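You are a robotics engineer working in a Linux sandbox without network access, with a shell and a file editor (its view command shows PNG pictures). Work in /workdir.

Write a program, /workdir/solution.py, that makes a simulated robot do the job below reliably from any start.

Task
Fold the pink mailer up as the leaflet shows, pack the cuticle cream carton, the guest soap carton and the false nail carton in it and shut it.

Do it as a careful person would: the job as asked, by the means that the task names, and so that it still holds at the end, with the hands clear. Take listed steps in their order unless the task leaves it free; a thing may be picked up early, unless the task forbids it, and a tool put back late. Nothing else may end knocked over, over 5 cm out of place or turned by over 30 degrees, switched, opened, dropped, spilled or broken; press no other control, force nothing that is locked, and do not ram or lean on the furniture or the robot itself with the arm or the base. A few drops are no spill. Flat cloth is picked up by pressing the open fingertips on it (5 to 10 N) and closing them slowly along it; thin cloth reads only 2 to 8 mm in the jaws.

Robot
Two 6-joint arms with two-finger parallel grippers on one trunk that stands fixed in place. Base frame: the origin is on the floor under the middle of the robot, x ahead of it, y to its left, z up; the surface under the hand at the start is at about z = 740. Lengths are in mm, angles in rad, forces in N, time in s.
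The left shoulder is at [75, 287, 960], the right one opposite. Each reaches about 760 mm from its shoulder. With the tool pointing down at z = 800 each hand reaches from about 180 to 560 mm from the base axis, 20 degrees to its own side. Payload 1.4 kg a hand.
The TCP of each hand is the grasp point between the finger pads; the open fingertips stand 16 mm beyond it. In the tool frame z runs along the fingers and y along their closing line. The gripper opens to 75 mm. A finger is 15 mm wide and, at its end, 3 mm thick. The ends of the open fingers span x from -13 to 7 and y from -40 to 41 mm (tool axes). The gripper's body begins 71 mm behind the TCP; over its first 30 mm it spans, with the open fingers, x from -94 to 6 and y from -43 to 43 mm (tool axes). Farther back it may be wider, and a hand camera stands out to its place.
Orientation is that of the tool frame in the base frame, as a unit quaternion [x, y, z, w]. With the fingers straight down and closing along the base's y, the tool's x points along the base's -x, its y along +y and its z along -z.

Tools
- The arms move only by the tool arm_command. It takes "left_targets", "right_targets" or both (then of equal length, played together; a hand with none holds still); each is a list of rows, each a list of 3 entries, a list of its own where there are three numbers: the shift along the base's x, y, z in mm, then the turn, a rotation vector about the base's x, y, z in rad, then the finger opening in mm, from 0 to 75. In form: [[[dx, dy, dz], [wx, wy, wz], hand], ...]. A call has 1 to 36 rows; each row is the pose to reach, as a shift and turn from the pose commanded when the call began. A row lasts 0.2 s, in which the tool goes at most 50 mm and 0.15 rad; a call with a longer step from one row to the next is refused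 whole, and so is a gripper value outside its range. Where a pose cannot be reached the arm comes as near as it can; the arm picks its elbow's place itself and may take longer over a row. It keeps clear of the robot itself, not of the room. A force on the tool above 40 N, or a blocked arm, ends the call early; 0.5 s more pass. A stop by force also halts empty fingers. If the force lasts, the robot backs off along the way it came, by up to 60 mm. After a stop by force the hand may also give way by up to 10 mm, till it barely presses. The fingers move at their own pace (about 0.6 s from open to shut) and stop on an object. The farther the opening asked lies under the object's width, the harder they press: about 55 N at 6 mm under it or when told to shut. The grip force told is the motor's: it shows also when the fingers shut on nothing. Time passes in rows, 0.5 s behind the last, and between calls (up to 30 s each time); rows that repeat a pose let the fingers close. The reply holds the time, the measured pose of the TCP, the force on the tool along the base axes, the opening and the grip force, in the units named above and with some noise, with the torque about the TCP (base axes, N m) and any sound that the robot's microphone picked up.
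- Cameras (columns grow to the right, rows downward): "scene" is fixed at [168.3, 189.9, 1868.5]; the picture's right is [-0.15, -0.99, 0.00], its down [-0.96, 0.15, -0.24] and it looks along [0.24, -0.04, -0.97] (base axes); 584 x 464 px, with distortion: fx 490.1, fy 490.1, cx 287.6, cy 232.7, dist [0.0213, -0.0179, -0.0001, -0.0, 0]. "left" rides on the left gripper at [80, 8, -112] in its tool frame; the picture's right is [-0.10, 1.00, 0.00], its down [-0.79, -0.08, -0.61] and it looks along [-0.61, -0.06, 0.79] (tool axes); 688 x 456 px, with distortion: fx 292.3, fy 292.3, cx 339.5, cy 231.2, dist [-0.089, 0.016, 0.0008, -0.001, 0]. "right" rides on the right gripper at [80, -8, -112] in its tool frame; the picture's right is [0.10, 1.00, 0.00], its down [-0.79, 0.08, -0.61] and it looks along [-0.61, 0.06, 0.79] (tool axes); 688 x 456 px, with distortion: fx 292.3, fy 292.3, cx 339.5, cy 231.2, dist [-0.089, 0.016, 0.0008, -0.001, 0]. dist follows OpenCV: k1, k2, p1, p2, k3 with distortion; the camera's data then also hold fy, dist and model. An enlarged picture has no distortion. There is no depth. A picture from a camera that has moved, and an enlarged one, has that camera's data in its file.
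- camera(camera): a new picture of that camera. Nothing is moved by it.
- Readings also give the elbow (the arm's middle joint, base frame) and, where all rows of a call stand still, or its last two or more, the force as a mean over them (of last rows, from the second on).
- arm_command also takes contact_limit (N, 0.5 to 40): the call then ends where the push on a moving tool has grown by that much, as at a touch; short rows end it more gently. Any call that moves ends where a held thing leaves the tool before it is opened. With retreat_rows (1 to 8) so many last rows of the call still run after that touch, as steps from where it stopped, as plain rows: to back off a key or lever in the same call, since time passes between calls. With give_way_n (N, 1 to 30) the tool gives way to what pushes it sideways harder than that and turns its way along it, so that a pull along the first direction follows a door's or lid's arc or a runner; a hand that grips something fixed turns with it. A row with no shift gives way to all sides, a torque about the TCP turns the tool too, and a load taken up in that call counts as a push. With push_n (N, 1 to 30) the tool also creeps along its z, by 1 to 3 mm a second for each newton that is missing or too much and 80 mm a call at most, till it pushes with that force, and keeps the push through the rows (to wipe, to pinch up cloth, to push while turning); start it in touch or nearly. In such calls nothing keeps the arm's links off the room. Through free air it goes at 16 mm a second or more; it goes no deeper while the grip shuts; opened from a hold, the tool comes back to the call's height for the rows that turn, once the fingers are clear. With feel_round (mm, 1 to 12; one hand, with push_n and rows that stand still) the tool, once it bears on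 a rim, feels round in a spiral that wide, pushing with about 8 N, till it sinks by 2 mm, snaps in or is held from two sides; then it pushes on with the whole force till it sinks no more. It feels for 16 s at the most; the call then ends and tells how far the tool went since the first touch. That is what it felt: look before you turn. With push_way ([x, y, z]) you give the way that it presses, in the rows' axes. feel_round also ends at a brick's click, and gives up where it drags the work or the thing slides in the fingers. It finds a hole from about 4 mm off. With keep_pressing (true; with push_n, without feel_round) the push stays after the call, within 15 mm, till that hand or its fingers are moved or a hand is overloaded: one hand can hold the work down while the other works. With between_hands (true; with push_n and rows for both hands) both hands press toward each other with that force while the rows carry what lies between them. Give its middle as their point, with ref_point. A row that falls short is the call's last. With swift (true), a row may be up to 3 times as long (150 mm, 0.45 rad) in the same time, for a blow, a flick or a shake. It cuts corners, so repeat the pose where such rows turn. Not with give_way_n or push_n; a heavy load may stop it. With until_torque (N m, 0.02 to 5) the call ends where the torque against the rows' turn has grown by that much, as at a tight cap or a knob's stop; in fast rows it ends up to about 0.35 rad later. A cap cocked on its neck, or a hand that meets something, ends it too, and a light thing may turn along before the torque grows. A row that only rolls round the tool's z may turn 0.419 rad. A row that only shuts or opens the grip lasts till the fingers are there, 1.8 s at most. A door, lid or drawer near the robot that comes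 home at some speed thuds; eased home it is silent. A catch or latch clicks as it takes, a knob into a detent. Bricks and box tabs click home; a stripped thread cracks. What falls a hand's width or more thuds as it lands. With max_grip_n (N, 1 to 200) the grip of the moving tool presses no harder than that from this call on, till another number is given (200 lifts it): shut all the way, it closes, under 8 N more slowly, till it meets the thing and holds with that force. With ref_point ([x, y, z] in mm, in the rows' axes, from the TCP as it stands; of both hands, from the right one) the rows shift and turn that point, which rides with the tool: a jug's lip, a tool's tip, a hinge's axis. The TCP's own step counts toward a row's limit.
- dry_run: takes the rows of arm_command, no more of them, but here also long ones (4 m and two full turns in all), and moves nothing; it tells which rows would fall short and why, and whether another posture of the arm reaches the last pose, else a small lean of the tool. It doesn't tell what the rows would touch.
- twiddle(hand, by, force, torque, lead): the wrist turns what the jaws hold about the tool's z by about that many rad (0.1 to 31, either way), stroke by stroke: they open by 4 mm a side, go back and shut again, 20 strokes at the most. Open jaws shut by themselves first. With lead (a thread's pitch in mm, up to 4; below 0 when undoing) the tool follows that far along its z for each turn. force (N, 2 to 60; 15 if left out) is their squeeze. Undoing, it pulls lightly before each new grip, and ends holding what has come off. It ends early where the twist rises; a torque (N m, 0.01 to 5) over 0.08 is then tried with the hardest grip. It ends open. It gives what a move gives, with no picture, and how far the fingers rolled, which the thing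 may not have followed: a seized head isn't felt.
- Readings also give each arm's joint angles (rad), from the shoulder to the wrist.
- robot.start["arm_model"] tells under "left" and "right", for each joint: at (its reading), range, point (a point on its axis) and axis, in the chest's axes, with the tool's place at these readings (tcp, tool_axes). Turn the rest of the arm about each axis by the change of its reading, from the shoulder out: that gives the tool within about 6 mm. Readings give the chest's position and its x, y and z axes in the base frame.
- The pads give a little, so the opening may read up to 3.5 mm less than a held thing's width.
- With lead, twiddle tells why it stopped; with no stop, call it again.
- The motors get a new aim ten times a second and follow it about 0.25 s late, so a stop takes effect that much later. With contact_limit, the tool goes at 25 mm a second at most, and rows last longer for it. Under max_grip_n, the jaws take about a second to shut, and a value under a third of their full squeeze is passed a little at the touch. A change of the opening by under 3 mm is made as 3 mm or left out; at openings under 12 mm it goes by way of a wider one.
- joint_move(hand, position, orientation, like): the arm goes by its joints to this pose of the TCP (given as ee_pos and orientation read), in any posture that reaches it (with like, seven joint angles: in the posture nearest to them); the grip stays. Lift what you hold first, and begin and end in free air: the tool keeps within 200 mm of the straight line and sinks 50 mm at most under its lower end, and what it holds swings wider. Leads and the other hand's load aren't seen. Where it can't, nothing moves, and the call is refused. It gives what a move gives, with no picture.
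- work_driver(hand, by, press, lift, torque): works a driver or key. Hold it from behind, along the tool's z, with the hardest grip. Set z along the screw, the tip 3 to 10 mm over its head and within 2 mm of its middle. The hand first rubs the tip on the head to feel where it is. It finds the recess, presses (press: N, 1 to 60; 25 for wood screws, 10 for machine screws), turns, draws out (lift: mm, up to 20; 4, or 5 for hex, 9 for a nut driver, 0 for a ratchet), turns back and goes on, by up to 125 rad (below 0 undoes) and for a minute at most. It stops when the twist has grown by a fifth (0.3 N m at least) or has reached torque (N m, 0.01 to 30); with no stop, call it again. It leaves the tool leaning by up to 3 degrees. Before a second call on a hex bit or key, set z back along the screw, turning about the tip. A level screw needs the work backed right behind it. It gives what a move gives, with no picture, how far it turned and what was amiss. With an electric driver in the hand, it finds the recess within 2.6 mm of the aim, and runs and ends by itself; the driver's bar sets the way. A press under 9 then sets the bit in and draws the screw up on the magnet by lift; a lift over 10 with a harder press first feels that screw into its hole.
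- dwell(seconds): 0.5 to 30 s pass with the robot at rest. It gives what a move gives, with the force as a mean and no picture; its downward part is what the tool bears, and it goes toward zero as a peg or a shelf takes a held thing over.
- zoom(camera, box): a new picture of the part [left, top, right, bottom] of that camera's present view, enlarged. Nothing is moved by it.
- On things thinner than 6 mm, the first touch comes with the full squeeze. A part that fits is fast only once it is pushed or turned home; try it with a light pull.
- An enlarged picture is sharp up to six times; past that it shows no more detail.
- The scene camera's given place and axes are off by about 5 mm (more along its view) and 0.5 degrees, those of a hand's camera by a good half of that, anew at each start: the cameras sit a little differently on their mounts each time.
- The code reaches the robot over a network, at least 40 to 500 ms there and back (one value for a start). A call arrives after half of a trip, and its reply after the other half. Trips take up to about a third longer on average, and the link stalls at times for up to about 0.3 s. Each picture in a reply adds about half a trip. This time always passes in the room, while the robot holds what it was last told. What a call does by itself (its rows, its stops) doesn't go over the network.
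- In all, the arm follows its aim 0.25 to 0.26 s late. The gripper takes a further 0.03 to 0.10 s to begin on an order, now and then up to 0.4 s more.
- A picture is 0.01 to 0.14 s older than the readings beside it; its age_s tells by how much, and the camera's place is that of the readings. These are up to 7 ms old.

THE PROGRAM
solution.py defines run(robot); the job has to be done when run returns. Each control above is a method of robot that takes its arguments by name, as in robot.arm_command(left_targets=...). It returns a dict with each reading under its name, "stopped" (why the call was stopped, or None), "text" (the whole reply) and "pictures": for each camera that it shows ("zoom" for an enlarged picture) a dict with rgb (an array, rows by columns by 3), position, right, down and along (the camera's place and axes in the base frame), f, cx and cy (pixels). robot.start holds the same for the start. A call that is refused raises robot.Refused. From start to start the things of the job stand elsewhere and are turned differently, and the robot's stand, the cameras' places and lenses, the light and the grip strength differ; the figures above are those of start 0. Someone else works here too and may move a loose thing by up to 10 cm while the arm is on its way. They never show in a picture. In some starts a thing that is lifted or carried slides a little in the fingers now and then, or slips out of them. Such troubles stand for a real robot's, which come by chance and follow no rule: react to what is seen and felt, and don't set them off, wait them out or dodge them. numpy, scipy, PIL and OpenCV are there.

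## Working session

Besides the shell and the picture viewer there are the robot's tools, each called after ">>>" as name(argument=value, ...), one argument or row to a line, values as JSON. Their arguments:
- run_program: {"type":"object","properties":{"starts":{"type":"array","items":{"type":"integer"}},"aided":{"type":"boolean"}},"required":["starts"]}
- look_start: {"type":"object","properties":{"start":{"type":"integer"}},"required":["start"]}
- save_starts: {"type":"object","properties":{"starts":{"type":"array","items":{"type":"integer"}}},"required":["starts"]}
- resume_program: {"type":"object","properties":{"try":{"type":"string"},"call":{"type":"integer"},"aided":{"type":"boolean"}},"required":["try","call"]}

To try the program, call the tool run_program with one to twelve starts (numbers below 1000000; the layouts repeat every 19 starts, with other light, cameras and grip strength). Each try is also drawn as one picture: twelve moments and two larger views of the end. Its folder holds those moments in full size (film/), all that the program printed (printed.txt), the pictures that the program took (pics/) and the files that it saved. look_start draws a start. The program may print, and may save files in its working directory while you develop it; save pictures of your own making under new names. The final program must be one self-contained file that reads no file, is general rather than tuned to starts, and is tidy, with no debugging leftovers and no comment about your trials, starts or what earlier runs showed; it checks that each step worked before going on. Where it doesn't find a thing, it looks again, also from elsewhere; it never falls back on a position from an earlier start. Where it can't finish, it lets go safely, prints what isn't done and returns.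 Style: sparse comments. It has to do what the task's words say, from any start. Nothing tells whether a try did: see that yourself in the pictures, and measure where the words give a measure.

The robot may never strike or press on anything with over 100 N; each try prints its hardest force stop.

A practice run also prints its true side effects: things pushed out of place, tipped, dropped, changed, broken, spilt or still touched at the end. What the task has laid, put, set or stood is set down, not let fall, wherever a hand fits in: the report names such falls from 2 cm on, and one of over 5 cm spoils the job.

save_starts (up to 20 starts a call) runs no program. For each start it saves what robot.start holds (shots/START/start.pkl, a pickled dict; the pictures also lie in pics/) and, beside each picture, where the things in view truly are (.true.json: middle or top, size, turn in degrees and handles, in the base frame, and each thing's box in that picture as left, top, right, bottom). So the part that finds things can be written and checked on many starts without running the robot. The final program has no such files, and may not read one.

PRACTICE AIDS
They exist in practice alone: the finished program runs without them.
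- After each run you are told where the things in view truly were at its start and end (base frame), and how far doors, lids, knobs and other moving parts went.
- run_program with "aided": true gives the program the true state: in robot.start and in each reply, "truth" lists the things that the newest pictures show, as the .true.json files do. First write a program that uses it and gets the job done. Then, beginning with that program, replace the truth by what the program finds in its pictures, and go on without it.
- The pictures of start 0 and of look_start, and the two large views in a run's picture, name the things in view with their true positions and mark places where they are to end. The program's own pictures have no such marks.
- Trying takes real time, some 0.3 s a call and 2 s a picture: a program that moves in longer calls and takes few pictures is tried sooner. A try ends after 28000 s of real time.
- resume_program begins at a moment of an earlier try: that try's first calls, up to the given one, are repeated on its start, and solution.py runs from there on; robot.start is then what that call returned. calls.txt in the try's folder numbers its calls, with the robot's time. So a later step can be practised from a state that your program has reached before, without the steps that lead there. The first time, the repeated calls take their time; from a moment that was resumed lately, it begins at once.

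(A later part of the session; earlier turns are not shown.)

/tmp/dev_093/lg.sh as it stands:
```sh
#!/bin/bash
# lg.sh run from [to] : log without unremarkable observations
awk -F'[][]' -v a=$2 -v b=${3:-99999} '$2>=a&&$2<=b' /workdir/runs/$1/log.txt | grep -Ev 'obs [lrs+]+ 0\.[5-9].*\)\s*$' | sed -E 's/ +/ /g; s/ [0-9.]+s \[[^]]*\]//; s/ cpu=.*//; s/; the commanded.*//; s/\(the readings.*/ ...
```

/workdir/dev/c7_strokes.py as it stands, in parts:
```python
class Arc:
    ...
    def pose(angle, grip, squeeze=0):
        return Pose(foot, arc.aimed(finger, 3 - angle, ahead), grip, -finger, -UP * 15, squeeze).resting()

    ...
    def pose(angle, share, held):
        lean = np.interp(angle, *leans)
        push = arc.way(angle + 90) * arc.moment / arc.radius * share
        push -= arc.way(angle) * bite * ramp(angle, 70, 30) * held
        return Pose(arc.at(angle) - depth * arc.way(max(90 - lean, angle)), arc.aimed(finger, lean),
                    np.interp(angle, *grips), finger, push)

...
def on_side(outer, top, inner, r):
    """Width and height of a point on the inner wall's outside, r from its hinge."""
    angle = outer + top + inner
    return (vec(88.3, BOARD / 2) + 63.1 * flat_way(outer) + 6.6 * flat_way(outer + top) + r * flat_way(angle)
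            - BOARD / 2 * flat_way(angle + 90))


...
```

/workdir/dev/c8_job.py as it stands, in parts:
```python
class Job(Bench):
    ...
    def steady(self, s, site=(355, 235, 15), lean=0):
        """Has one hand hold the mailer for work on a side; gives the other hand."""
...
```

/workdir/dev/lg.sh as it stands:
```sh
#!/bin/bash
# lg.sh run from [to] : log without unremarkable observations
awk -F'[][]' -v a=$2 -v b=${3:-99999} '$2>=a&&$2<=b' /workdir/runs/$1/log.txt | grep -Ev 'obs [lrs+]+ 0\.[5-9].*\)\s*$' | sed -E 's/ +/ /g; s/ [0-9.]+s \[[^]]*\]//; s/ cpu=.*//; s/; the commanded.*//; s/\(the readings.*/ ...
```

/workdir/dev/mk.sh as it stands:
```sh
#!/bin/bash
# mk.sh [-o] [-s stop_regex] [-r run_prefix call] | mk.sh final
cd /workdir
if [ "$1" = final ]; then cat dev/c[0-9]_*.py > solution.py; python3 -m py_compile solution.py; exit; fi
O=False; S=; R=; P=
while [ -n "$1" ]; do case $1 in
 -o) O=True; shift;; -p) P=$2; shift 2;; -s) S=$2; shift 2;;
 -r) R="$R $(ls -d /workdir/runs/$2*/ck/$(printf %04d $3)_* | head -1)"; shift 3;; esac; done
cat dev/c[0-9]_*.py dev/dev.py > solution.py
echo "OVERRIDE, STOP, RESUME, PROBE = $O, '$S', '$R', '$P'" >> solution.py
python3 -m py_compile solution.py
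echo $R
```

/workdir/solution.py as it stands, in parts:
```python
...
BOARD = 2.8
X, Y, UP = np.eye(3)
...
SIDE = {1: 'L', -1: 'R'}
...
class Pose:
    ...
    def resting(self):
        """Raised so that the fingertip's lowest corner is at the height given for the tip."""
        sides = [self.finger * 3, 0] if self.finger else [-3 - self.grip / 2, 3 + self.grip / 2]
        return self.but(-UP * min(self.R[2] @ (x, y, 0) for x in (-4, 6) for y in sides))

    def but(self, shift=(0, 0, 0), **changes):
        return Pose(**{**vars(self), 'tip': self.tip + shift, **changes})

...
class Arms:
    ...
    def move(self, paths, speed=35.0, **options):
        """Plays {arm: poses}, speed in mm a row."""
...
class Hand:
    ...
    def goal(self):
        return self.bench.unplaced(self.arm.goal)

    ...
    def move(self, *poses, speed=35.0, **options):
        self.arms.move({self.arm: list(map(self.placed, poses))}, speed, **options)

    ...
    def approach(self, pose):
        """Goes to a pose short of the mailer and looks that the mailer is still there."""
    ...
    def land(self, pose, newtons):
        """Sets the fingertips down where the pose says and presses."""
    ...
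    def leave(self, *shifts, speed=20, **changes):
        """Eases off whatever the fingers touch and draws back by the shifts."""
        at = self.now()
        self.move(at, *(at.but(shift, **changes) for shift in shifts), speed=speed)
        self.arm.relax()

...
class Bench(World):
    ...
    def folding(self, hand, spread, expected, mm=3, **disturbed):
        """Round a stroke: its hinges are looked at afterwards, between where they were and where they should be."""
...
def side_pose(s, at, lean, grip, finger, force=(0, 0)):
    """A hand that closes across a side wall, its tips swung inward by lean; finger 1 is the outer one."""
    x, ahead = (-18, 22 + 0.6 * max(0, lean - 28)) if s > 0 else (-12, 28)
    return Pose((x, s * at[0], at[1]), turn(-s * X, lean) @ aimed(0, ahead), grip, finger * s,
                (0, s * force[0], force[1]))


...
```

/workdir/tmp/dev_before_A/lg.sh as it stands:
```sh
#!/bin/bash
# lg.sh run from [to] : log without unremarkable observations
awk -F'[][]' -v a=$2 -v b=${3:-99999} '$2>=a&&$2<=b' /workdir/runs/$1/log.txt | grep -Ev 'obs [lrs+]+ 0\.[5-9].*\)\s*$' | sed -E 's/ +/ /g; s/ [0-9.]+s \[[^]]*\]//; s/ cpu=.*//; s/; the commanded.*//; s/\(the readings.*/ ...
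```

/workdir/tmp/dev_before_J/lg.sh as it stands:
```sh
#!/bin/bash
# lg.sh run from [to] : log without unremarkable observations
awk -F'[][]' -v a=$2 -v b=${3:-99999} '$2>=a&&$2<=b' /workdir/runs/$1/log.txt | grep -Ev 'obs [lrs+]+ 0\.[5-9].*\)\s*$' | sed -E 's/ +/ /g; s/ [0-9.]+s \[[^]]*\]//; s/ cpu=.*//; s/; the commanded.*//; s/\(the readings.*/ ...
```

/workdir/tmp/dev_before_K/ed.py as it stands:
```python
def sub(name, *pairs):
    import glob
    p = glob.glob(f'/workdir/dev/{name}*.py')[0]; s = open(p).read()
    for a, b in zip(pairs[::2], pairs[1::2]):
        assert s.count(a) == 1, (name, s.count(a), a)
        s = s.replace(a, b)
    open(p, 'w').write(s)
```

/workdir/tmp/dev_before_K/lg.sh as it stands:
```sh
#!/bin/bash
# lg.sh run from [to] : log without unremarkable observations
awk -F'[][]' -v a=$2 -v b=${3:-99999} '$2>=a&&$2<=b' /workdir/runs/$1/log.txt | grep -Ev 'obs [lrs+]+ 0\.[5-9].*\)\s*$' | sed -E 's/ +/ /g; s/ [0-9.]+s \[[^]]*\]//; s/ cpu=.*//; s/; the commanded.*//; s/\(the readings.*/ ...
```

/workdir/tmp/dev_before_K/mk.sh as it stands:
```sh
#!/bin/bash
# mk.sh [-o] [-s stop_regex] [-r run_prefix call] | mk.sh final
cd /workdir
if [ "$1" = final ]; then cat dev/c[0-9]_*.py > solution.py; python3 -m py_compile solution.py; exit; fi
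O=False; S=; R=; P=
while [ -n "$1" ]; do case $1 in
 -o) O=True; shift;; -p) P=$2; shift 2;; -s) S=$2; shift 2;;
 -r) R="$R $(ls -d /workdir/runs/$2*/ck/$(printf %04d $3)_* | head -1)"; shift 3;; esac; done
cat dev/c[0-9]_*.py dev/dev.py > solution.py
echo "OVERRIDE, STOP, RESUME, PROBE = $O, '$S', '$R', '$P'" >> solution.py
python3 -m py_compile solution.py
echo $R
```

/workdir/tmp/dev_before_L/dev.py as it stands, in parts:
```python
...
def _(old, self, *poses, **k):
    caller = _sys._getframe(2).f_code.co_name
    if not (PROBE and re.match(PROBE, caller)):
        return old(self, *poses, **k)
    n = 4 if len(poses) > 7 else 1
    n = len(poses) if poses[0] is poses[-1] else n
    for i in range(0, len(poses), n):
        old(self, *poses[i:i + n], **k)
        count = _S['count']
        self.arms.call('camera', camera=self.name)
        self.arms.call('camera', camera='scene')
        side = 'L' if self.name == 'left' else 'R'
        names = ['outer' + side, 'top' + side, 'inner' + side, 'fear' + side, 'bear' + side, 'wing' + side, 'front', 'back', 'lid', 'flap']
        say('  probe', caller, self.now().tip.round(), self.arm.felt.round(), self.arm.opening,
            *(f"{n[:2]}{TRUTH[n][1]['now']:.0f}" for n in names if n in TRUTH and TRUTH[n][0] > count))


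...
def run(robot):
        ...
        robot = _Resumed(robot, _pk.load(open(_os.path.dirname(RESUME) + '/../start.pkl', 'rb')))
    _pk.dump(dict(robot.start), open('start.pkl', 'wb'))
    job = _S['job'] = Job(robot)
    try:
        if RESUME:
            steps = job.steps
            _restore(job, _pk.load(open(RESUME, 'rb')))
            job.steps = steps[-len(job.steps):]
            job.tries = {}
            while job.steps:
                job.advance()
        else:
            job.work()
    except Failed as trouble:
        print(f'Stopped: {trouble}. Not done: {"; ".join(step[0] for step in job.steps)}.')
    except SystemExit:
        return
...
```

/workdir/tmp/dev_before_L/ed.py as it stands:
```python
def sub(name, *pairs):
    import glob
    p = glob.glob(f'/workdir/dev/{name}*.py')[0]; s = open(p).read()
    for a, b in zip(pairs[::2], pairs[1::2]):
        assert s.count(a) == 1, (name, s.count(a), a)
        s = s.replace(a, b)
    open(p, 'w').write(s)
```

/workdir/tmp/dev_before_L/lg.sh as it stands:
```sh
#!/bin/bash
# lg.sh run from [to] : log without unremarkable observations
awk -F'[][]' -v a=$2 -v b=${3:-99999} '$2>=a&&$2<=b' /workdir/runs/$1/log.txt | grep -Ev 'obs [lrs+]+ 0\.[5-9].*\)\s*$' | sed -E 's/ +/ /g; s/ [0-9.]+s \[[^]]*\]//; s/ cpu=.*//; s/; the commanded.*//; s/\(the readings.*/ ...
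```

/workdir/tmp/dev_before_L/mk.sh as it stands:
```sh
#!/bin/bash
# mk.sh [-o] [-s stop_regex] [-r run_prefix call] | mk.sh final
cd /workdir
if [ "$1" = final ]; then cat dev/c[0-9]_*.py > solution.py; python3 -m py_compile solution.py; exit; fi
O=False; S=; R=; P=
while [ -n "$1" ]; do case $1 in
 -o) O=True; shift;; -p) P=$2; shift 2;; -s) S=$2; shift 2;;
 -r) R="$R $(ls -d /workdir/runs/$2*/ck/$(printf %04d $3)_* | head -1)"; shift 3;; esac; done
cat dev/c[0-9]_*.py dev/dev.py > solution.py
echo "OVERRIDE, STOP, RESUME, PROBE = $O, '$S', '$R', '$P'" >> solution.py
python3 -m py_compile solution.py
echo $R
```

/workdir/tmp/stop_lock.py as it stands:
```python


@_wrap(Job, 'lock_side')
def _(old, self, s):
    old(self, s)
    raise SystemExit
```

```bash
cd /workdir; cp tmp/dev_before_L/c7_strokes.py dev/; cd dev; cat > /tmp/e4.py <<'E'
from ed import sub
sub('c7', '''    The push starts close to the two creases: farther out only the inner one would bend.
''', '''    The push starts close to the two creases: farther out only the inner one would bend.
    A wall that has sprung back from an earlier roll is pressed on its very top with a nearly level pad.
''', '''(90, 15, (-2.5, -5.5), 19))]
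''', '''(90, 15, (-2.5, -5.5), 19))]
    if top + inner > 70:
        press = [pose(a, b, 198 - a - b, 72, (-3, -newtons), 7, 44)
                 for a, b, newtons in ((90, 36, 0), (89, 40, 8), (86, 65, 14), (83, 100, 20), (90, 60, 2))]
        curl = [*[press[0].but(UP * 5)] * 2, *press[1:], pose(90, 60, 65, 45, (-3, -2), 12)]
''')
E
PYTHONPATH=. python3 /tmp/e4.py; cd ..; bash dev/mk.sh -p 'roll_side|seat_side' -r 106_start60 734; sed -i 's/n = 4 if len(poses) > 7 else 1/n = 4 if len(poses) == 8 else 1/' solution.py; cat tmp/stop_lock.py >> solution.py
```

```text
/workdir/runs/106_start60/ck/0734_lock_side_-1.pkl
```

>>> resume_program(
  try="106_start60",
  call=734,
  aided=true,
)

```text
start 60: the program ran to its end; ended at 1332 s after 148 calls; force stops 0; side effects: gift left side is still touched; gift left inner is still touched; picture: runs/114_start60/film.png
truly, at the start (base frame, mm): pink mailer middle [420.0, 247.0, 741.0], turned -68.0 degrees; cuticle cream carton middle [464.0, -187.0, 753.0], turned -30.0 degrees; pink mailer top [424.0, 249.0, 743.0], turned -68.0 degrees; guest soap carton middle [494.0, -135.0, 752.0], turned -30.0 degrees; false nail carton middle [524.0, -81.0, 752.0], turned -30.0 degrees; pink mailer front wall middle [344.0, 216.0, 741.0], turned to 0.0 degrees (shut 90.0, open 0.0); pink mailer left front ear middle [304.0, 316.0, 741.0], turned to -0.0 degrees (shut 90.0, open 0.0); pink mailer left outer wall middle [375.0, 358.0, 741.0], turned to -0.0 degrees (shut 90.0, open 0.0); pink mailer right front ear middle [386.0, 117.0, 741.0], turned to -0.0 degrees (shut 90.0, open 0.0); pink mailer left wall top middle [361.0, 391.0, 741.0], turned to -0.0 degrees (shut 90.0, open 0.0); pink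 mailer back wall middle [497.0, 279.0, 741.0], turned to -0.0 degrees (shut 90.0, open 0.0); folded purple t-shirt middle [506.0, -463.0, 769.0], turned -89.0 degrees; pink mailer right outer wall middle [466.0, 136.0, 741.0], turned to -0.0 degrees (shut 90.0, open 0.0); pink mailer left back ear middle [455.0, 378.0, 741.0], turned to 0.0 degrees (shut 90.0, open 0.0); pink mailer left inner wall middle [348.0, 422.0, 741.0], turned to -0.0 degrees (shut 90.0, open 0.0); folded purple t-shirt middle [512.0, -458.0, 749.0], turned -91.0 degrees
truly, at the end (base frame, mm): pink mailer middle [354.0, 243.0, 741.0], turned -74.0 degrees; cuticle cream carton middle [464.0, -187.0, 753.0], turned -30.0 degrees; pink mailer top [357.0, 244.0, 743.0], turned -74.0 degrees; guest soap carton middle [494.0, -135.0, 752.0], turned -30.0 degrees; false nail carton middle [524.0, -81.0, 752.0], turned -30.0 degrees; pink mailer left front ear middle [301.0, 316.0, 772.0], turned to 89.5 degrees (shut 90.0, open 0.0); pink mailer left inner wall middle [330.0, 321.0, 773.0], turned to 86.2 degrees (shut 90.0, open 0.0); pink mailer left outer wall middle [329.0, 327.0, 773.0], turned to 90.0 degrees (shut 90.0, open 0.0); pink mailer left wall top middle [330.0, 324.0, 804.0], turned to 94.2 degrees (shut 90.0, open 0.0); pink mailer left back ear middle [358.0, 332.0, 772.0], turned to 89.5 degrees (shut 90.0, open 0.0); pink mailer right inner wall middle [382.0, 147.0, 809.0], turned to 72.2 degrees (shut 90.0, open 0.0); pink mailer front wall middle [304.0, 228.0, 773.0], turned to 89.0 degrees (shut 90.0, open 0.0); pink mailer right wall top middle [390.0, 120.0, 794.0], turned to 34.4 degrees (shut 90.0, open 0.0); pink mailer right front ear middle [349.0, 153.0,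 772.0], turned to 90.0 degrees (shut 90.0, open 0.0); pink mailer left lid wing middle [376.0, 354.0, 854.0], turned to 1.3 degrees (shut 90.0, open 0.0); pink mailer right lid wing middle [433.0, 162.0, 854.0], turned to 0.1 degrees (shut 90.0, open 0.0)
truly, parts that move: pink mailer front wall turns from 90 (shut) to 0 (open) degrees: 0 at the start, 0 to 89 on the way, 89 at the end; pink mailer left front ear turns from 90 (shut) to 0 (open) degrees: -0 at the start, -0 to 89.9 on the way, 89.5 at the end; pink mailer left outer wall turns from 90 (shut) to 0 (open) degrees: -0 at the start, -0 to 90.3 on the way, 90 at the end; pink mailer right front ear turns from 90 (shut) to 0 (open) degrees: -0 at the start, -0 to 102.4 on the way, 90 at the end; pink mailer left wall top turns from 90 (shut) to 0 (open) degrees: -0 at the start, -0 to 94.2 on the way, 94.2 at the end; pink mailer back wall turns from 90 (shut) to 0 (open) degrees: -0 at the start, -0 to 89.3 on the way, 89.3 at the end; pink mailer right outer wall turns from 90 (shut) to 0 (open) degrees: -0 at the start, -0 to 90.5 on the way, 51.3 at the end; pink mailer left back ear turns from 90 (shut) to 0 (open) degrees: 0 at the start, 0 to 89.8 on the way, 89.5 at the end
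```

```bash
cd /workdir; cp tmp/final_107.py solution.py; r=$(ls -t runs | head -1); echo $r; W=110 bash dev/lg.sh $r 730 | sed 's/ fe[0-9]* be.*//'
```

```text
114_start60
[734] == lock_side_-1 t=0
[737] obs r+s 0.78 d(8,-10,-0.7) front=89~0/89 back=90~0 lid=-3~0 fearL=90~0/90 bearL=90~0/90 wingL=3~0/1 oute
[742] probe roll_side [ -14. -128. 65.] [-2. -2. 2.] 30.6 ou46 to34 in70
[748] probe roll_side [-13. -96. 71.] [-3. -3. 2.] 30.6 ou62 to34 in70
[751] probe roll_side [-11. -71. 67.] [-2. -4. 2.] 31.0 ou90 to34 in75
[754] probe roll_side [-13. -81. 68.] [-0. 0. 2.] 44.3 ou74 to36 in75
[757] probe roll_side [-14. -81. 64.] [ 0. -1. 6.] 44.6 ou74 to39 in80
[760] probe roll_side [-12. -84. 62.] [ 2. 4. 12.] 45.0 ou74 to39 in80
[763] probe roll_side [-12. -86. 60.] [ 1. 4. 18.] 45.7 ou74 to39 in80
[766] probe roll_side [-14. -80. 64.] [-0. -6. -0.] 44.3 ou76 to39 in80
[767] roll_side<lock_side stopped in row 6 (right hand): the held thing left the tool; the comma
[771] probe roll_side [-13. -71. 61.] [ 0. -2. -1.] 27.4 ou86 to28 in101
[774] probe roll_side [-12. -58. 47.] [-1. -7. 2.] 27.4 ou90 to38 in103
[777] probe roll_side [-13. -60. 42.] [-1. -8. 4.] 23.8 ou90 to40 in111
[780] probe roll_side [-14. -63. 36.] [-3. -7. 4.] 20.2 ou90 to42 in118
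[783] probe roll_side [-14. -67. 29.] [ 1. -3. 2.] 15.8 ou90 to44 in124
[786] probe seat_side [-11. -73. 31.] [-4. -5. 1.] 29.2 ou88 to40 in112
[789] probe seat_side [-11. -73. 31.] [-2. -5. 1.] 29.2 ou88 to40 in112
[792] probe seat_side [-14. -76. 20.] [-0. -1. 3.] 29.2 ou89 to43 in119
[795] probe seat_side [-13. -76. 19.] [0. 0. 2.] 29.2 ou89 to43 in119
[801] probe seat_side [-12. -84. 14.] [ 1. 7. -0.] 8.3 ou90 to58 in122
[804] probe seat_side [-12. -84. 14.] [1. 7. 0.] 8.3 ou90 to58 in122
[807] probe seat_side [-12. -84. 14.] [ 2. 7. -1.] 8.3 ou90 to58 in122
[810] probe seat_side [-15. -87. 8.] [-3. -1. 30.] 8.3 ou90 to60 in119
[813] probe seat_side [-15. -87. 8.] [-3. 1. 30.] 8.3 ou90 to60 in119
[816] probe seat_side [-15. -87. 8.] [-3. 0. 30.] 8.3 ou90 to61 in119
[819] probe seat_side [-15. -87. 8.] [-4. 0. 30.] 8.3 ou90 to61 in119
[822] probe seat_side [-15. -87. 8.] [-3. 2. 29.] 8.3 ou90 to61 in119
[825] probe seat_side [-14. -87. 12.] [-1. 3. 22.] 8.6 ou90 to62 in118
[828] probe seat_side [-13. -87. 12.] [-3. 2. 23.] 8.3 ou90 to62 in118
[831] probe seat_side [-13. -87. 12.] [-3. 1. 24.] 8.3 ou90 to62 in118
[834] probe seat_side [-12. -83. 13.] [-2. -3. 0.] 8.3 ou90 to62 in118
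[837] probe seat_side [-13. -85. 13.] [ 2. 4. -0.] 30.6 ou90 to54 in117
[840] probe seat_side [-13. -85. 13.] [ 2. 4. -0.] 30.6 ou90 to54 in117
[843] probe seat_side [-13. -85. 13.] [ 2. 3. -1.] 30.6 ou90 to54 in117
[846] probe seat_side [-13. -85. 13.] [ 0. 4. -1.] 30.6 ou90 to54 in117
[849] probe seat_side [-10. -87. 84.] [ 0. 1. -2.] 30.2 ou52 to35 in72
[852] probe seat_side [ -5. -81. 78.] [ 4. 3. -2.] 0.0 ou52 to35 in72
[855] probe seat_side [ -4. -79. 81.] [ 4. 4. -2.] 0.0 ou52 to35 in72
[858] probe seat_side [ -3. -78. 75.] [-1. -0. 2.] 0.0 ou51 to35 in77
[861] probe seat_side [ -2. -77. 73.] [ 0. -0. 2.] 0.0 ou50 to36 in79
[867] probe seat_side [ -1. -70. 68.] [-1. -1. 4.] 0.0 ou52 to38 in82
[870] probe seat_side [ -0. -70. 68.] [-1. -3. 13.] 0.0 ou53 to36 in84
[873] probe seat_side [ -2. -71. 65.] [-3. -8. 24.] 0.0 ou54 to32 in88
[876] probe seat_side [ -2. -73. 79.] [ 0. 0. -2.] 0.0 ou52 to33 in75
[879] probe seat_side [ 4. -60. 89.] [-3. -5. -0.] 0.0 ou52 to33 in72
[882] obs r+s 0.66 d(8,-11,-0.3) flap=16~7 outerR=52~0 topR=52~3/34! innerR=53~3/72!
```

```bash
cd /workdir/dev; cat > /tmp/e5.py <<'E'
from ed import sub
sub('c7', '''        press = [pose(a, b, 198 - a - b, 72, (-3, -newtons), 7, 44)
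                 for a, b, newtons in ((90, 36, 0), (89, 40, 8), (86, 65, 14), (83, 100, 20), (90, 60, 2))]
        curl = [*[press[0].but(UP * 5)] * 2, *press[1:], pose(90, 60, 65, 45, (-3, -2), 12)]
''', '''        press = [pose(a, b, 198 - a - b, 72, force, 7, 41) for a, b, force in (
            (92, 36, (-9, 0)), (92, 40, (-8, -8)), (89, 65, (-6, -14)), (86, 100, (-5, -21)), (92, 60, (-8, -2)))]
        curl = [*[press[0].but(UP * 7)] * 2, *press[1:], pose(90, 60, 65, 45, (-5, -2), 12)]
''')
E
PYTHONPATH=. python3 /tmp/e5.py; cd ..; bash dev/mk.sh -p 'roll_side|seat_side' -r 106_start60 734; sed -i 's/n = 4 if len(poses) > 7 else 1/n = 4 if len(poses) == 8 else 1/' solution.py; cat tmp/stop_lock.py >> solution.py
```

```text
/workdir/runs/106_start60/ck/0734_lock_side_-1.pkl
```

>>> resume_program(
  try="106_start60",
  call=734,
  aided=true,
)

```text
start 60: the program ran to its end; ended at 1327 s after 144 calls; force stops 0; side effects: gift left side is still touched; gift left inner is still touched; picture: runs/115_start60/film.png
truly, at the start (base frame, mm): pink mailer middle [420.0, 247.0, 741.0], turned -68.0 degrees; cuticle cream carton middle [464.0, -187.0, 753.0], turned -30.0 degrees; pink mailer top [424.0, 249.0, 743.0], turned -68.0 degrees; guest soap carton middle [494.0, -135.0, 752.0], turned -30.0 degrees; false nail carton middle [524.0, -81.0, 752.0], turned -30.0 degrees; pink mailer front wall middle [344.0, 216.0, 741.0], turned to 0.0 degrees (shut 90.0, open 0.0); pink mailer left front ear middle [304.0, 316.0, 741.0], turned to -0.0 degrees (shut 90.0, open 0.0); pink mailer left outer wall middle [375.0, 358.0, 741.0], turned to -0.0 degrees (shut 90.0, open 0.0); pink mailer right front ear middle [386.0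, 117.0, 741.0], turned to -0.0 degrees (shut 90.0, open 0.0); pink mailer left wall top middle [361.0, 391.0, 741.0], turned to -0.0 degrees (shut 90.0, open 0.0); pink mailer back wall middle [497.0, 279.0, 741.0], turned to -0.0 degrees (shut 90.0, open 0.0); folded purple t-shirt middle [506.0, -463.0, 769.0], turned -89.0 degrees; pink mailer right outer wall middle [466.0, 136.0, 741.0], turned to -0.0 degrees (shut 90.0, open 0.0); pink mailer left back ear middle [455.0, 378.0, 741.0], turned to 0.0 degrees (shut 90.0, open 0.0); pink mailer left inner wall middle [348.0, 422.0, 741.0], turned to -0.0 degrees (shut 90.0, open 0.0); folded purple t-shirt middle [512.0, -458.0, 749.0], turned -91.0 degrees
truly, at the end (base frame, mm): pink mailer middle [355.0, 242.0, 741.0], turned -74.0 degrees; cuticle cream carton middle [464.0, -187.0, 753.0], turned -30.0 degrees; pink mailer top [358.0, 243.0, 743.0], turned -74.0 degrees; guest soap carton middle [494.0, -135.0, 752.0], turned -30.0 degrees; false nail carton middle [524.0, -81.0, 752.0], turned -30.0 degrees; pink mailer left front ear middle [303.0, 315.0, 772.0], turned to 89.8 degrees (shut 90.0, open 0.0); pink mailer left inner wall middle [332.0, 320.0, 773.0], turned to 86.4 degrees (shut 90.0, open 0.0); pink mailer left outer wall middle [330.0, 327.0, 773.0], turned to 90.3 degrees (shut 90.0, open 0.0); pink mailer left wall top middle [331.0, 323.0, 804.0], turned to 94.1 degrees (shut 90.0, open 0.0); pink mailer right inner wall middle [382.0, 146.0, 808.0], turned to 70.6 degrees (shut 90.0, open 0.0); pink mailer front wall middle [305.0, 227.0, 773.0], turned to 88.9 degrees (shut 90.0, open 0.0); pink mailer right wall top middle [390.0, 119.0, 794.0], turned to 38.6 degrees (shut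 90.0, open 0.0); pink mailer right front ear middle [350.0, 152.0, 772.0], turned to 90.0 degrees (shut 90.0, open 0.0); pink mailer left lid wing middle [378.0, 353.0, 854.0], turned to 1.3 degrees (shut 90.0, open 0.0); pink mailer right lid wing middle [434.0, 161.0, 854.0], turned to 0.1 degrees (shut 90.0, open 0.0); pink mailer right outer wall middle [385.0, 138.0, 766.0], turned to 50.7 degrees (shut 90.0, open 0.0)
truly, parts that move: pink mailer front wall turns from 90 (shut) to 0 (open) degrees: 0 at the start, 0 to 88.9 on the way, 88.9 at the end; pink mailer left front ear turns from 90 (shut) to 0 (open) degrees: -0 at the start, -0 to 90 on the way, 89.8 at the end; pink mailer left outer wall turns from 90 (shut) to 0 (open) degrees: -0 at the start, -0 to 90.4 on the way, 90.3 at the end; pink mailer right front ear turns from 90 (shut) to 0 (open) degrees: -0 at the start, -0 to 111.5 on the way, 90 at the end; pink mailer left wall top turns from 90 (shut) to 0 (open) degrees: -0 at the start, -0 to 94.1 on the way, 94.1 at the end; pink mailer back wall turns from 90 (shut) to 0 (open) degrees: -0 at the start, -0 to 89.2 on the way, 89.2 at the end; pink mailer right outer wall turns from 90 (shut) to 0 (open) degrees: -0 at the start, -0 to 90.4 on the way, 50.7 at the end; pink mailer left back ear turns from 90 (shut) to 0 (open) degrees: 0 at the start, 0 to 89.8 on the way, 89.8 at the end
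```

```bash
cd /workdir; cp tmp/final_107.py solution.py; r=$(ls -t runs | head -1); echo $r; W=110 bash dev/lg.sh $r 730 | sed 's/ fe[0-9]* be.*//' | awk '!/seat_side \[/ || NR%3==0'
```

```text
115_start60
[734] == lock_side_-1 t=0
[737] obs r+s 0.78 d(8,-10,-0.7) front=89~0/89 back=90~0 lid=-3~0 fearL=90~0/90 bearL=90~0/90 wingL=3~0/1 oute
[743] probe roll_side [ -13. -127. 65.] [-3. -3. 2.] 30.6 ou46 to34 in70
[748] probe roll_side [-14. -96. 71.] [-2. -3. 3.] 30.6 ou62 to34 in71
[751] probe roll_side [-12. -71. 67.] [-2. -7. 4.] 30.6 ou90 to34 in73
[754] probe roll_side [-19. -74. 71.] [ 0. -3. 0.] 41.0 ou90 to34 in71
[757] probe roll_side [-18. -75. 69.] [ -1. -13. 12.] 40.7 ou90 to34 in72
[760] probe roll_side [-17. -77. 65.] [-0. -0. 13.] 42.1 ou86 to63 in74
[763] probe roll_side [-17. -80. 61.] [-1. -2. 22.] 42.8 ou85 to75 in55
[766] probe roll_side [-19. -75. 64.] [ 0. -7. 0.] 42.8 ou88 to71 in60
[769] probe roll_side [-15. -69. 62.] [ 1. -2. -2.] 24.5 ou89 to45 in80
[772] probe roll_side [-14. -58. 47.] [ 0. -2. 2.] 27.0 ou89 to55 in90
[775] probe roll_side [-15. -60. 38.] [-2. -7. 3.] 24.1 ou90 to58 in97
[778] probe roll_side [-15. -63. 34.] [ 0. -3. 6.] 22.0 ou90 to59 in103
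[781] probe roll_side [-15. -69. 28.] [4. 3. 2.] 14.4 ou90 to63 in109
[790] probe seat_side [-12. -79. 18.] [-1. -1. 2.] 28.8 ou89 to60 in104
[800] probe seat_side [-13. -84. 13.] [1. 3. 0.] 8.6 ou90 to65 in115
[809] probe seat_side [-17. -88. 7.] [-2. 3. 30.] 8.6 ou90 to66 in114
[818] probe seat_side [-16. -88. 7.] [-2. 2. 30.] 8.6 ou90 to66 in114
[827] probe seat_side [-14. -87. 11.] [-5. -2. 25.] 8.6 ou90 to67 in113
[836] probe seat_side [-13. -85. 11.] [1. 2. 2.] 29.5 ou89 to63 in106
[845] probe seat_side [ -8. -85. 83.] [ 0. 1. -2.] 29.5 ou52 to41 in71
[854] probe seat_side [ -3. -77. 73.] [-1. 0. 3.] 0.0 ou51 to42 in72
[866] probe seat_side [ -1. -71. 68.] [-2. -5. 15.] 0.0 ou52 to40 in80
[875] probe seat_side [ 1. -64. 85.] [-4. -6. -1.] 0.0 ou51 to38 in71
[878] obs r+s 0.71 d(7,-10,-0.7) outerR=52~0/51 topR=42~3/39! innerR=66~3/71!
```

```bash
cd /workdir/dev; cat > /tmp/e6.py <<'E'
from ed import sub
sub('c7', '''        press = [pose(a, b, 198 - a - b, 72, force, 7, 41) for a, b, force in (
            (92, 36, (-9, 0)), (92, 40, (-8, -8)), (89, 65, (-6, -14)), (86, 100, (-5, -21)), (92, 60, (-8, -2)))]
''', '''        press = [pose(92, a, 106 - a, 72, force, 7, 41) for a, force in (
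            (36, (-9, 0)), (70, (-4, -15)), (70, (-11, -3)), (100, (-7, -22)), (90, (-11, -3)), (100, (-7, -22)),
            (60, (-8, -2)))]
''')
E
PYTHONPATH=. python3 /tmp/e6.py; cd ..; bash dev/mk.sh -p 'roll_side|seat_side' -r 106_start60 734; sed -i 's/n = 4 if len(poses) > 7 else 1/n = 4 if len(poses) == 8 and poses[0].grip == 30 else 1/' solution.py; cat tmp/stop_lock.py >> solution.py
```

```text
/workdir/runs/106_start60/ck/0734_lock_side_-1.pkl
```

>>> resume_program(
  try="106_start60",
  call=734,
  aided=true,
)

```text
start 60: the program ran to its end; ended at 1337 s after 152 calls; force stops 0; side effects: gift left side is still touched; gift left inner is still touched; picture: runs/116_start60/film.png
truly, at the start (base frame, mm): pink mailer middle [420.0, 247.0, 741.0], turned -68.0 degrees; cuticle cream carton middle [464.0, -187.0, 753.0], turned -30.0 degrees; pink mailer top [424.0, 249.0, 743.0], turned -68.0 degrees; guest soap carton middle [494.0, -135.0, 752.0], turned -30.0 degrees; false nail carton middle [524.0, -81.0, 752.0], turned -30.0 degrees; pink mailer front wall middle [344.0, 216.0, 741.0], turned to 0.0 degrees (shut 90.0, open 0.0); pink mailer left front ear middle [304.0, 316.0, 741.0], turned to -0.0 degrees (shut 90.0, open 0.0); pink mailer left outer wall middle [375.0, 358.0, 741.0], turned to -0.0 degrees (shut 90.0, open 0.0); pink mailer right front ear middle [386.0, 117.0, 741.0], turned to -0.0 degrees (shut 90.0, open 0.0); pink mailer left wall top middle [361.0, 391.0, 741.0], turned to -0.0 degrees (shut 90.0, open 0.0); pink mailer back wall middle [497.0, 279.0, 741.0], turned to -0.0 degrees (shut 90.0, open 0.0); folded purple t-shirt middle [506.0, -463.0, 769.0], turned -89.0 degrees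; pink mailer right outer wall middle [466.0, 136.0, 741.0], turned to -0.0 degrees (shut 90.0, open 0.0); pink mailer left back ear middle [455.0, 378.0, 741.0], turned to 0.0 degrees (shut 90.0, open 0.0); pink mailer left inner wall middle [348.0, 422.0, 741.0], turned to -0.0 degrees (shut 90.0, open 0.0); folded purple t-shirt middle [512.0, -458.0, 749.0], turned -91.0 degrees
truly, at the end (base frame, mm): pink mailer middle [355.0, 243.0, 741.0], turned -74.0 degrees; cuticle cream carton middle [464.0, -187.0, 753.0], turned -30.0 degrees; pink mailer top [359.0, 244.0, 743.0], turned -74.0 degrees; guest soap carton middle [494.0, -135.0, 752.0], turned -30.0 degrees; false nail carton middle [524.0, -81.0, 752.0], turned -30.0 degrees; pink mailer left front ear middle [303.0, 316.0, 772.0], turned to 89.8 degrees (shut 90.0, open 0.0); pink mailer left inner wall middle [332.0, 321.0, 773.0], turned to 86.4 degrees (shut 90.0, open 0.0); pink mailer left outer wall middle [330.0, 327.0, 773.0], turned to 90.3 degrees (shut 90.0, open 0.0); pink mailer left wall top middle [331.0, 324.0, 804.0], turned to 94.1 degrees (shut 90.0, open 0.0); pink mailer right inner wall middle [384.0, 144.0, 809.0], turned to 71.1 degrees (shut 90.0, open 0.0); pink mailer front wall middle [305.0, 228.0, 773.0], turned to 88.9 degrees (shut 90.0, open 0.0); pink mailer right wall top middle [391.0, 118.0, 793.0], turned to 34.4 degrees (shut 90.0, open 0.0); pink mailer right front ear middle [350.0, 153.0, 772.0], turned to 90.0 degrees (shut 90.0, open 0.0); pink mailer left lid wing middle [378.0, 354.0, 854.0], turned to 1.3 degrees (shut 90.0, open 0.0); pink mailer right lid wing middle [434.0, 162.0, 854.0], turned to 0.1 degrees (shut 90.0, open 0.0); pink mailer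 right outer wall middle [385.0, 138.0, 765.0], turned to 49.0 degrees (shut 90.0, open 0.0)
truly, parts that move: pink mailer front wall turns from 90 (shut) to 0 (open) degrees: 0 at the start, 0 to 88.9 on the way, 88.9 at the end; pink mailer left front ear turns from 90 (shut) to 0 (open) degrees: -0 at the start, -0 to 90 on the way, 89.8 at the end; pink mailer left outer wall turns from 90 (shut) to 0 (open) degrees: -0 at the start, -0 to 90.4 on the way, 90.3 at the end; pink mailer right front ear turns from 90 (shut) to 0 (open) degrees: -0 at the start, -0 to 104.5 on the way, 90 at the end; pink mailer left wall top turns from 90 (shut) to 0 (open) degrees: -0 at the start, -0 to 94.1 on the way, 94.1 at the end; pink mailer back wall turns from 90 (shut) to 0 (open) degrees: -0 at the start, -0 to 89.2 on the way, 89.2 at the end; pink mailer right outer wall turns from 90 (shut) to 0 (open) degrees: -0 at the start, -0 to 90.4 on the way, 49 at the end; pink mailer left back ear turns from 90 (shut) to 0 (open) degrees: 0 at the start, 0 to 89.9 on the way, 89.9 at the end
```

```bash
cd /workdir; cp tmp/final_107.py solution.py; r=$(ls -t runs | head -1); echo $r; W=110 bash dev/lg.sh $r 730 | sed 's/ fe[0-9]* be.*//' | awk '!/seat_side \[/ || NR%3==0'
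```

```text
116_start60
[734] == lock_side_-1 t=0
[737] obs r+s 0.78 d(8,-10,-0.7) front=89~0/89 back=90~0 lid=-3~0 fearL=90~0/90 bearL=90~0/90 wingL=3~0/1 oute
[742] probe roll_side [ -14. -128. 65.] [-2. -2. 2.] 30.6 ou46 to34 in70
[748] probe roll_side [-14. -96. 72.] [-3. -4. 2.] 30.6 ou63 to34 in70
[751] probe roll_side [-12. -71. 67.] [-2. -6. 4.] 31.0 ou90 to36 in73
[754] probe roll_side [-18. -74. 70.] [ 1. -5. 0.] 41.0 ou90 to34 in71
[757] probe roll_side [-17. -74. 67.] [ 0. -11. 20.] 41.0 ou90 to32 in76
[760] probe roll_side [-18. -73. 69.] [ 4. -11. 4.] 41.4 ou90 to32 in76
[763] probe roll_side [-16. -74. 66.] [ -2. -13. 25.] 41.8 ou88 to46 in80
[766] probe roll_side [-17. -72. 67.] [ 4. -7. 3.] 42.1 ou90 to42 in80
[769] probe roll_side [-17. -73. 65.] [ -2. -10. 24.] 41.8 ou88 to54 in80
[772] probe roll_side [-17. -72. 67.] [ 2. -4. 0.] 42.1 ou89 to50 in80
[775] probe roll_side [-15. -67. 66.] [ 1. -1. -2.] 27.0 ou90 to36 in78
[778] probe roll_side [-14. -57. 49.] [-2. -5. 2.] 27.0 ou90 to45 in96
[781] probe roll_side [-14. -59. 41.] [-2. -8. 3.] 23.8 ou90 to47 in106
[784] probe roll_side [-15. -62. 36.] [ 1. -1. 4.] 19.8 ou90 to50 in111
[787] probe roll_side [-14. -67. 30.] [2. 1. 4.] 15.1 ou90 to52 in117
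[790] probe seat_side [-12. -74. 31.] [-2. -1. 1.] 28.8 ou88 to47 in107
[799] probe seat_side [-13. -77. 20.] [0. 1. 3.] 28.8 ou89 to50 in113
[811] probe seat_side [-14. -84. 13.] [-3. -1. 0.] 8.3 ou90 to58 in121
[820] probe seat_side [-16. -88. 7.] [-2. 3. 31.] 8.3 ou90 to61 in119
[829] probe seat_side [-15. -87. 11.] [-1. 3. 22.] 8.3 ou90 to61 in118
[838] probe seat_side [-14. -85. 12.] [2. 4. 3.] 8.6 ou90 to62 in118
[847] probe seat_side [-13. -83. 12.] [0. 0. 0.] 30.6 ou90 to54 in114
[856] probe seat_side [ -6. -85. 77.] [ 3. 3. -2.] 0.0 ou52 to35 in71
[865] probe seat_side [ -3. -78. 72.] [-0. -1. 2.] 0.0 ou50 to36 in79
[877] probe seat_side [ -2. -70. 65.] [-2. -5. 24.] 0.0 ou53 to32 in88
[886] obs r+s 0.71 d(7,-10,-0.6) outerR=50~0/49 topR=36~3/34 innerR=69~3/71
```

```bash
cd /workdir/dev; cat > /tmp/e7.py <<'E'
from ed import sub
sub('c7', '''        press = [pose(92, a, 106 - a, 72, force, 7, 41) for a, force in (
            (36, (-9, 0)), (70, (-4, -15)), (70, (-11, -3)), (100, (-7, -22)), (90, (-11, -3)), (100, (-7, -22)),
            (60, (-8, -2)))]
        curl = [*[press[0].but(UP * 7)] * 2, *press[1:], pose(90, 60, 65, 45, (-5, -2), 12)]
''', '''        prop, press = side_pose(s, (74, 66), 72, 41, -1, (-9, -2)), side_pose(s, (78, 65), 72, 41, -1, (-5, -21))
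        curl = [*[prop.but(UP * 11)] * 2, *[prop, press] * 3, prop, pose(90, 60, 65, 45, (-5, -2), 12)]
''')
E
PYTHONPATH=. python3 /tmp/e7.py; cd ..; bash dev/mk.sh -p 'roll_side|seat_side' -r 106_start60 734; sed -i 's/n = 4 if len(poses) > 7 else 1/n = 4 if len(poses) == 8 and poses[0].grip == 30 else 1/; s/n = len(poses) if poses\[0\] is poses\[-1\] else n/n = len(poses) if all(p is poses[0] for p in poses) else n/' solution.py; cat tmp/stop_lock.py >> solution.py
```

```text
/workdir/runs/106_start60/ck/0734_lock_side_-1.pkl
```

>>> resume_program(
  try="106_start60",
  call=734,
  aided=true,
)

```text
start 60: the program ran to its end; ended at 1339 s after 156 calls; force stops 0; side effects: gift left side is still touched; gift left inner is still touched; picture: runs/117_start60/film.png
truly, at the start (base frame, mm): pink mailer middle [420.0, 247.0, 741.0], turned -68.0 degrees; cuticle cream carton middle [464.0, -187.0, 753.0], turned -30.0 degrees; pink mailer top [424.0, 249.0, 743.0], turned -68.0 degrees; guest soap carton middle [494.0, -135.0, 752.0], turned -30.0 degrees; false nail carton middle [524.0, -81.0, 752.0], turned -30.0 degrees; pink mailer front wall middle [344.0, 216.0, 741.0], turned to 0.0 degrees (shut 90.0, open 0.0); pink mailer left front ear middle [304.0, 316.0, 741.0], turned to -0.0 degrees (shut 90.0, open 0.0); pink mailer left outer wall middle [375.0, 358.0, 741.0], turned to -0.0 degrees (shut 90.0, open 0.0); pink mailer right front ear middle [386.0, 117.0, 741.0], turned to -0.0 degrees (shut 90.0, open 0.0); pink mailer left wall top middle [361.0, 391.0, 741.0], turned to -0.0 degrees (shut 90.0, open 0.0); pink mailer back wall middle [497.0, 279.0, 741.0], turned to -0.0 degrees (shut 90.0, open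 0.0); folded purple t-shirt middle [506.0, -463.0, 769.0], turned -89.0 degrees; pink mailer right outer wall middle [466.0, 136.0, 741.0], turned to -0.0 degrees (shut 90.0, open 0.0); pink mailer left back ear middle [455.0, 378.0, 741.0], turned to 0.0 degrees (shut 90.0, open 0.0); pink mailer left inner wall middle [348.0, 422.0, 741.0], turned to -0.0 degrees (shut 90.0, open 0.0); folded purple t-shirt middle [512.0, -458.0, 749.0], turned -91.0 degrees
truly, at the end (base frame, mm): pink mailer middle [354.0, 244.0, 741.0], turned -74.0 degrees; cuticle cream carton middle [464.0, -187.0, 753.0], turned -30.0 degrees; pink mailer top [358.0, 245.0, 743.0], turned -74.0 degrees; guest soap carton middle [494.0, -135.0, 752.0], turned -30.0 degrees; false nail carton middle [524.0, -81.0, 752.0], turned -30.0 degrees; pink mailer left front ear middle [302.0, 317.0, 772.0], turned to 90.0 degrees (shut 90.0, open 0.0); pink mailer left inner wall middle [332.0, 322.0, 773.0], turned to 86.4 degrees (shut 90.0, open 0.0); pink mailer left outer wall middle [330.0, 328.0, 773.0], turned to 90.4 degrees (shut 90.0, open 0.0); pink mailer left wall top middle [331.0, 325.0, 804.0], turned to 94.0 degrees (shut 90.0, open 0.0); pink mailer right inner wall middle [384.0, 140.0, 808.0], turned to 71.2 degrees (shut 90.0, open 0.0); pink mailer front wall middle [304.0, 229.0, 773.0], turned to 88.4 degrees (shut 90.0, open 0.0); pink mailer right wall top middle [391.0, 115.0, 790.0], turned to 34.0 degrees (shut 90.0, open 0.0); pink mailer right front ear middle [349.0, 153.0, 772.0], turned to 87.6 degrees (shut 90.0, open 0.0); pink mailer left lid wing middle [378.0, 355.0, 854.0], turned to 1.3 degrees (shut 90.0, open 0.0); pink mailer right lid wing middle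 [434.0, 162.0, 854.0], turned to 0.1 degrees (shut 90.0, open 0.0); pink mailer back wall middle [404.0, 258.0, 773.0], turned to 89.3 degrees (shut 90.0, open 0.0)
truly, parts that move: pink mailer front wall turns from 90 (shut) to 0 (open) degrees: 0 at the start, 0 to 88.8 on the way, 88.4 at the end; pink mailer left front ear turns from 90 (shut) to 0 (open) degrees: -0 at the start, -0 to 90 on the way, 90 at the end; pink mailer left outer wall turns from 90 (shut) to 0 (open) degrees: -0 at the start, -0 to 90.4 on the way, 90.4 at the end; pink mailer right front ear turns from 90 (shut) to 0 (open) degrees: -0 at the start, -0 to 101.7 on the way, 87.6 at the end; pink mailer left wall top turns from 90 (shut) to 0 (open) degrees: -0 at the start, -0 to 94.1 on the way, 94 at the end; pink mailer back wall turns from 90 (shut) to 0 (open) degrees: -0 at the start, -0 to 89.3 on the way, 89.3 at the end; pink mailer right outer wall turns from 90 (shut) to 0 (open) degrees: -0 at the start, -0 to 90.4 on the way, 50.2 at the end; pink mailer left back ear turns from 90 (shut) to 0 (open) degrees: 0 at the start, 0 to 90 on the way, 90 at the end
```

```bash
cd /workdir; cp tmp/final_107.py solution.py; r=$(ls -t runs | head -1); echo $r; W=110 bash dev/lg.sh $r 745 | sed 's/ fe[0-9]* be.*//' | awk '!/seat_side \[/ || NR%3==0'
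```

```text
117_start60
[749] probe roll_side [-11. -95. 72.] [-2. -2. 3.] 30.6 ou64 to34 in70
[752] probe roll_side [-10. -71. 67.] [-2. -6. 3.] 31.0 ou90 to36 in73
[755] probe roll_side [-15. -76. 66.] [ 3. -6. 2.] 41.8 ou82 to35 in84
[758] probe roll_side [-14. -75. 65.] [ -1. -13. 8.] 42.1 ou81 to34 in84
[761] probe roll_side [-12. -80. 62.] [ 1. 0. 19.] 42.5 ou77 to55 in65
[764] probe roll_side [-14. -76. 64.] [ -0. -11. 0.] 42.5 ou80 to46 in76
[767] probe roll_side [-13. -78. 62.] [ 3. 1. 17.] 42.5 ou77 to55 in64
[770] probe roll_side [-14. -74. 64.] [ -0. -12. 1.] 42.8 ou80 to47 in76
[773] probe roll_side [-10. -79. 61.] [ 2. 4. 18.] 42.5 ou77 to55 in64
[776] probe roll_side [-13. -75. 64.] [ -1. -10. 2.] 42.5 ou79 to50 in73
[779] probe roll_side [-13. -66. 66.] [ 2. -2. -2.] 24.8 ou89 to36 in79
[782] probe roll_side [-11. -56. 49.] [-2. -6. 2.] 25.9 ou90 to45 in96
[785] probe roll_side [-11. -57. 39.] [-2. -7. 3.] 24.5 ou90 to48 in104
[788] probe roll_side [-12. -61. 36.] [-2. -4. 5.] 19.8 ou90 to50 in111
[791] probe roll_side [-11. -66. 28.] [3. 3. 1.] 15.1 ou90 to52 in118
[800] probe seat_side [ -9. -77. 20.] [-1. -0. 4.] 29.5 ou89 to50 in112
[812] probe seat_side [-14. -83. 13.] [ 3. 10. 0.] 8.6 ou90 to58 in121
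[821] probe seat_side [-17. -86. 7.] [ 0. 6. 30.] 8.6 ou90 to60 in120
[830] probe seat_side [-17. -87. 7.] [ 1. 4. 30.] 8.6 ou90 to60 in120
[839] probe seat_side [-15. -86. 10.] [-2. 1. 23.] 8.3 ou90 to61 in119
[848] probe seat_side [-15. -86. 11.] [-2. -3. 2.] 30.6 ou90 to55 in117
[857] probe seat_side [-18. -89. 77.] [ 0. 0. -1.] 30.2 ou54 to35 in74
[866] probe seat_side [ -8. -81. 70.] [-2. -1. 1.] 0.0 ou50 to36 in80
[878] probe seat_side [ 0. -71. 69.] [-2. -6. 14.] 0.0 ou52 to37 in84
[887] probe seat_side [ 4. -60. 89.] [-3. -6. -1.] 0.0 ou50 to34 in72
[890] obs r+s 0.66 d(8,-10,-0.6) flap=14~6 topR=34~3/34 innerR=72~3/71
```

```bash
cd /workdir; cp tmp/dev_before_L/c7_strokes.py tmp/dev_before_L/c8_job.py dev/; cd dev; cat > /tmp/e8.py <<'E'
from ed import sub
sub('c7', '''def roll_side(hand''', '''def pinch_side(hand, s, outer, top, inner):
    """Opens out a side that has sprung back and pinches its inner crease flat, which bends the top one over."""
    y, z = on_side(outer, top, inner, 60.4)
    first, on = side_pose(s, (y - 16, max(z - 14, 70)), 0, 75, -1), side_pose(s, (151, BOARD), 0, 26, 0).resting()
    hand.approach(first.but(UP * 45))
    hand.move(first, side_pose(s, (105, 62), 0, 75, -1), side_pose(s, (136, 35), 0, 50, -1), speed=8)
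    hand.land(on, 7)
    shut = hand.goal.but(grip=0)
    hand.move(*[shut] * 7, max_grip_n=40)
    over = shut.but(R=side_pose(s, (0, 0), -22, 0, 0).R, force=(0, -8 * s, -10))
    hand.move(over, over, shut, speed=4)
    hand.move(*[shut.but(grip=40, force=(0, 0, 0))] * 3)
    hand.leave(UP * 50 - s * Y * 5, UP * 105 - s * Y * 20)


def roll_side(hand''')
sub('c8', '''        if outer > 8:
            return (self.lock_side if outer > 30 else self.raise_side), s
''', '''        if outer < 80 and top + inner > 70 and self.later(self.lock_side, self.crease_side, s):
            return self.crease_side, s
        if outer > 8:
            return (self.lock_side if outer > 30 or top + inner > 50 else self.raise_side), s
''', '''        peeled = self.tries.get((self.peel_side, s), -1) > self.tries.get((self.raise_side, s), -1)
        return (self.raise_side if peeled and inner + top > 5 else self.peel_side), s
''', '''        return (self.raise_side if inner + top > 5 and self.later(self.peel_side, self.raise_side, s) else self.peel_side), s

    def later(self, one, other, s):
        return self.tries.get((one, s), -1) > self.tries.get((other, s), -1)
''', '''    def lock_side(self, s):
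''', '''    def crease_side(self, s):
        hand, names = self.steady(s), [name + SIDE[s] for name in ('outer', 'top', 'inner')]
        with self.folding(hand, 12, dict(zip(names, (22, 58, 30))), 3):
            pinch_side(hand, s, *(self[name] for name in names))

    def lock_side(self, s):
''')
E
PYTHONPATH=. python3 /tmp/e8.py; cd ..; sed -i "s/            job.tries = {}/            job.tries = {k: min(v, 0) for k, v in job.tries.items() if k[0].__name__ == 'lock_side'}/" dev/dev.py; bash dev/mk.sh -p 'pinch_side|roll_side|seat_side' -r 106_start60 734;  cat tmp/stop_lock.py >> solution.py; sed -n '/def expect/,/^$/p;/def doubt/,/^$/p' dev/c3_world.py
```

```text
/workdir/runs/106_start60/ck/0734_lock_side_-1.pkl
    def expect(self, spread, **angles):
        for name, angle in angles.items():
            self.angles[BLANK.index[name]] = angle
        self.doubt(**dict.fromkeys(angles, spread))

    def doubt(self, mm=0.0, **angles):
        """Forgets what a push may have changed."""
        self.C[range(3), range(3)] += vec(mm, mm, mm / 2) ** 2
        for name, spread in angles.items():
            i = 3 + BLANK.index[name]
            self.C[i, i] += spread ** 2
```

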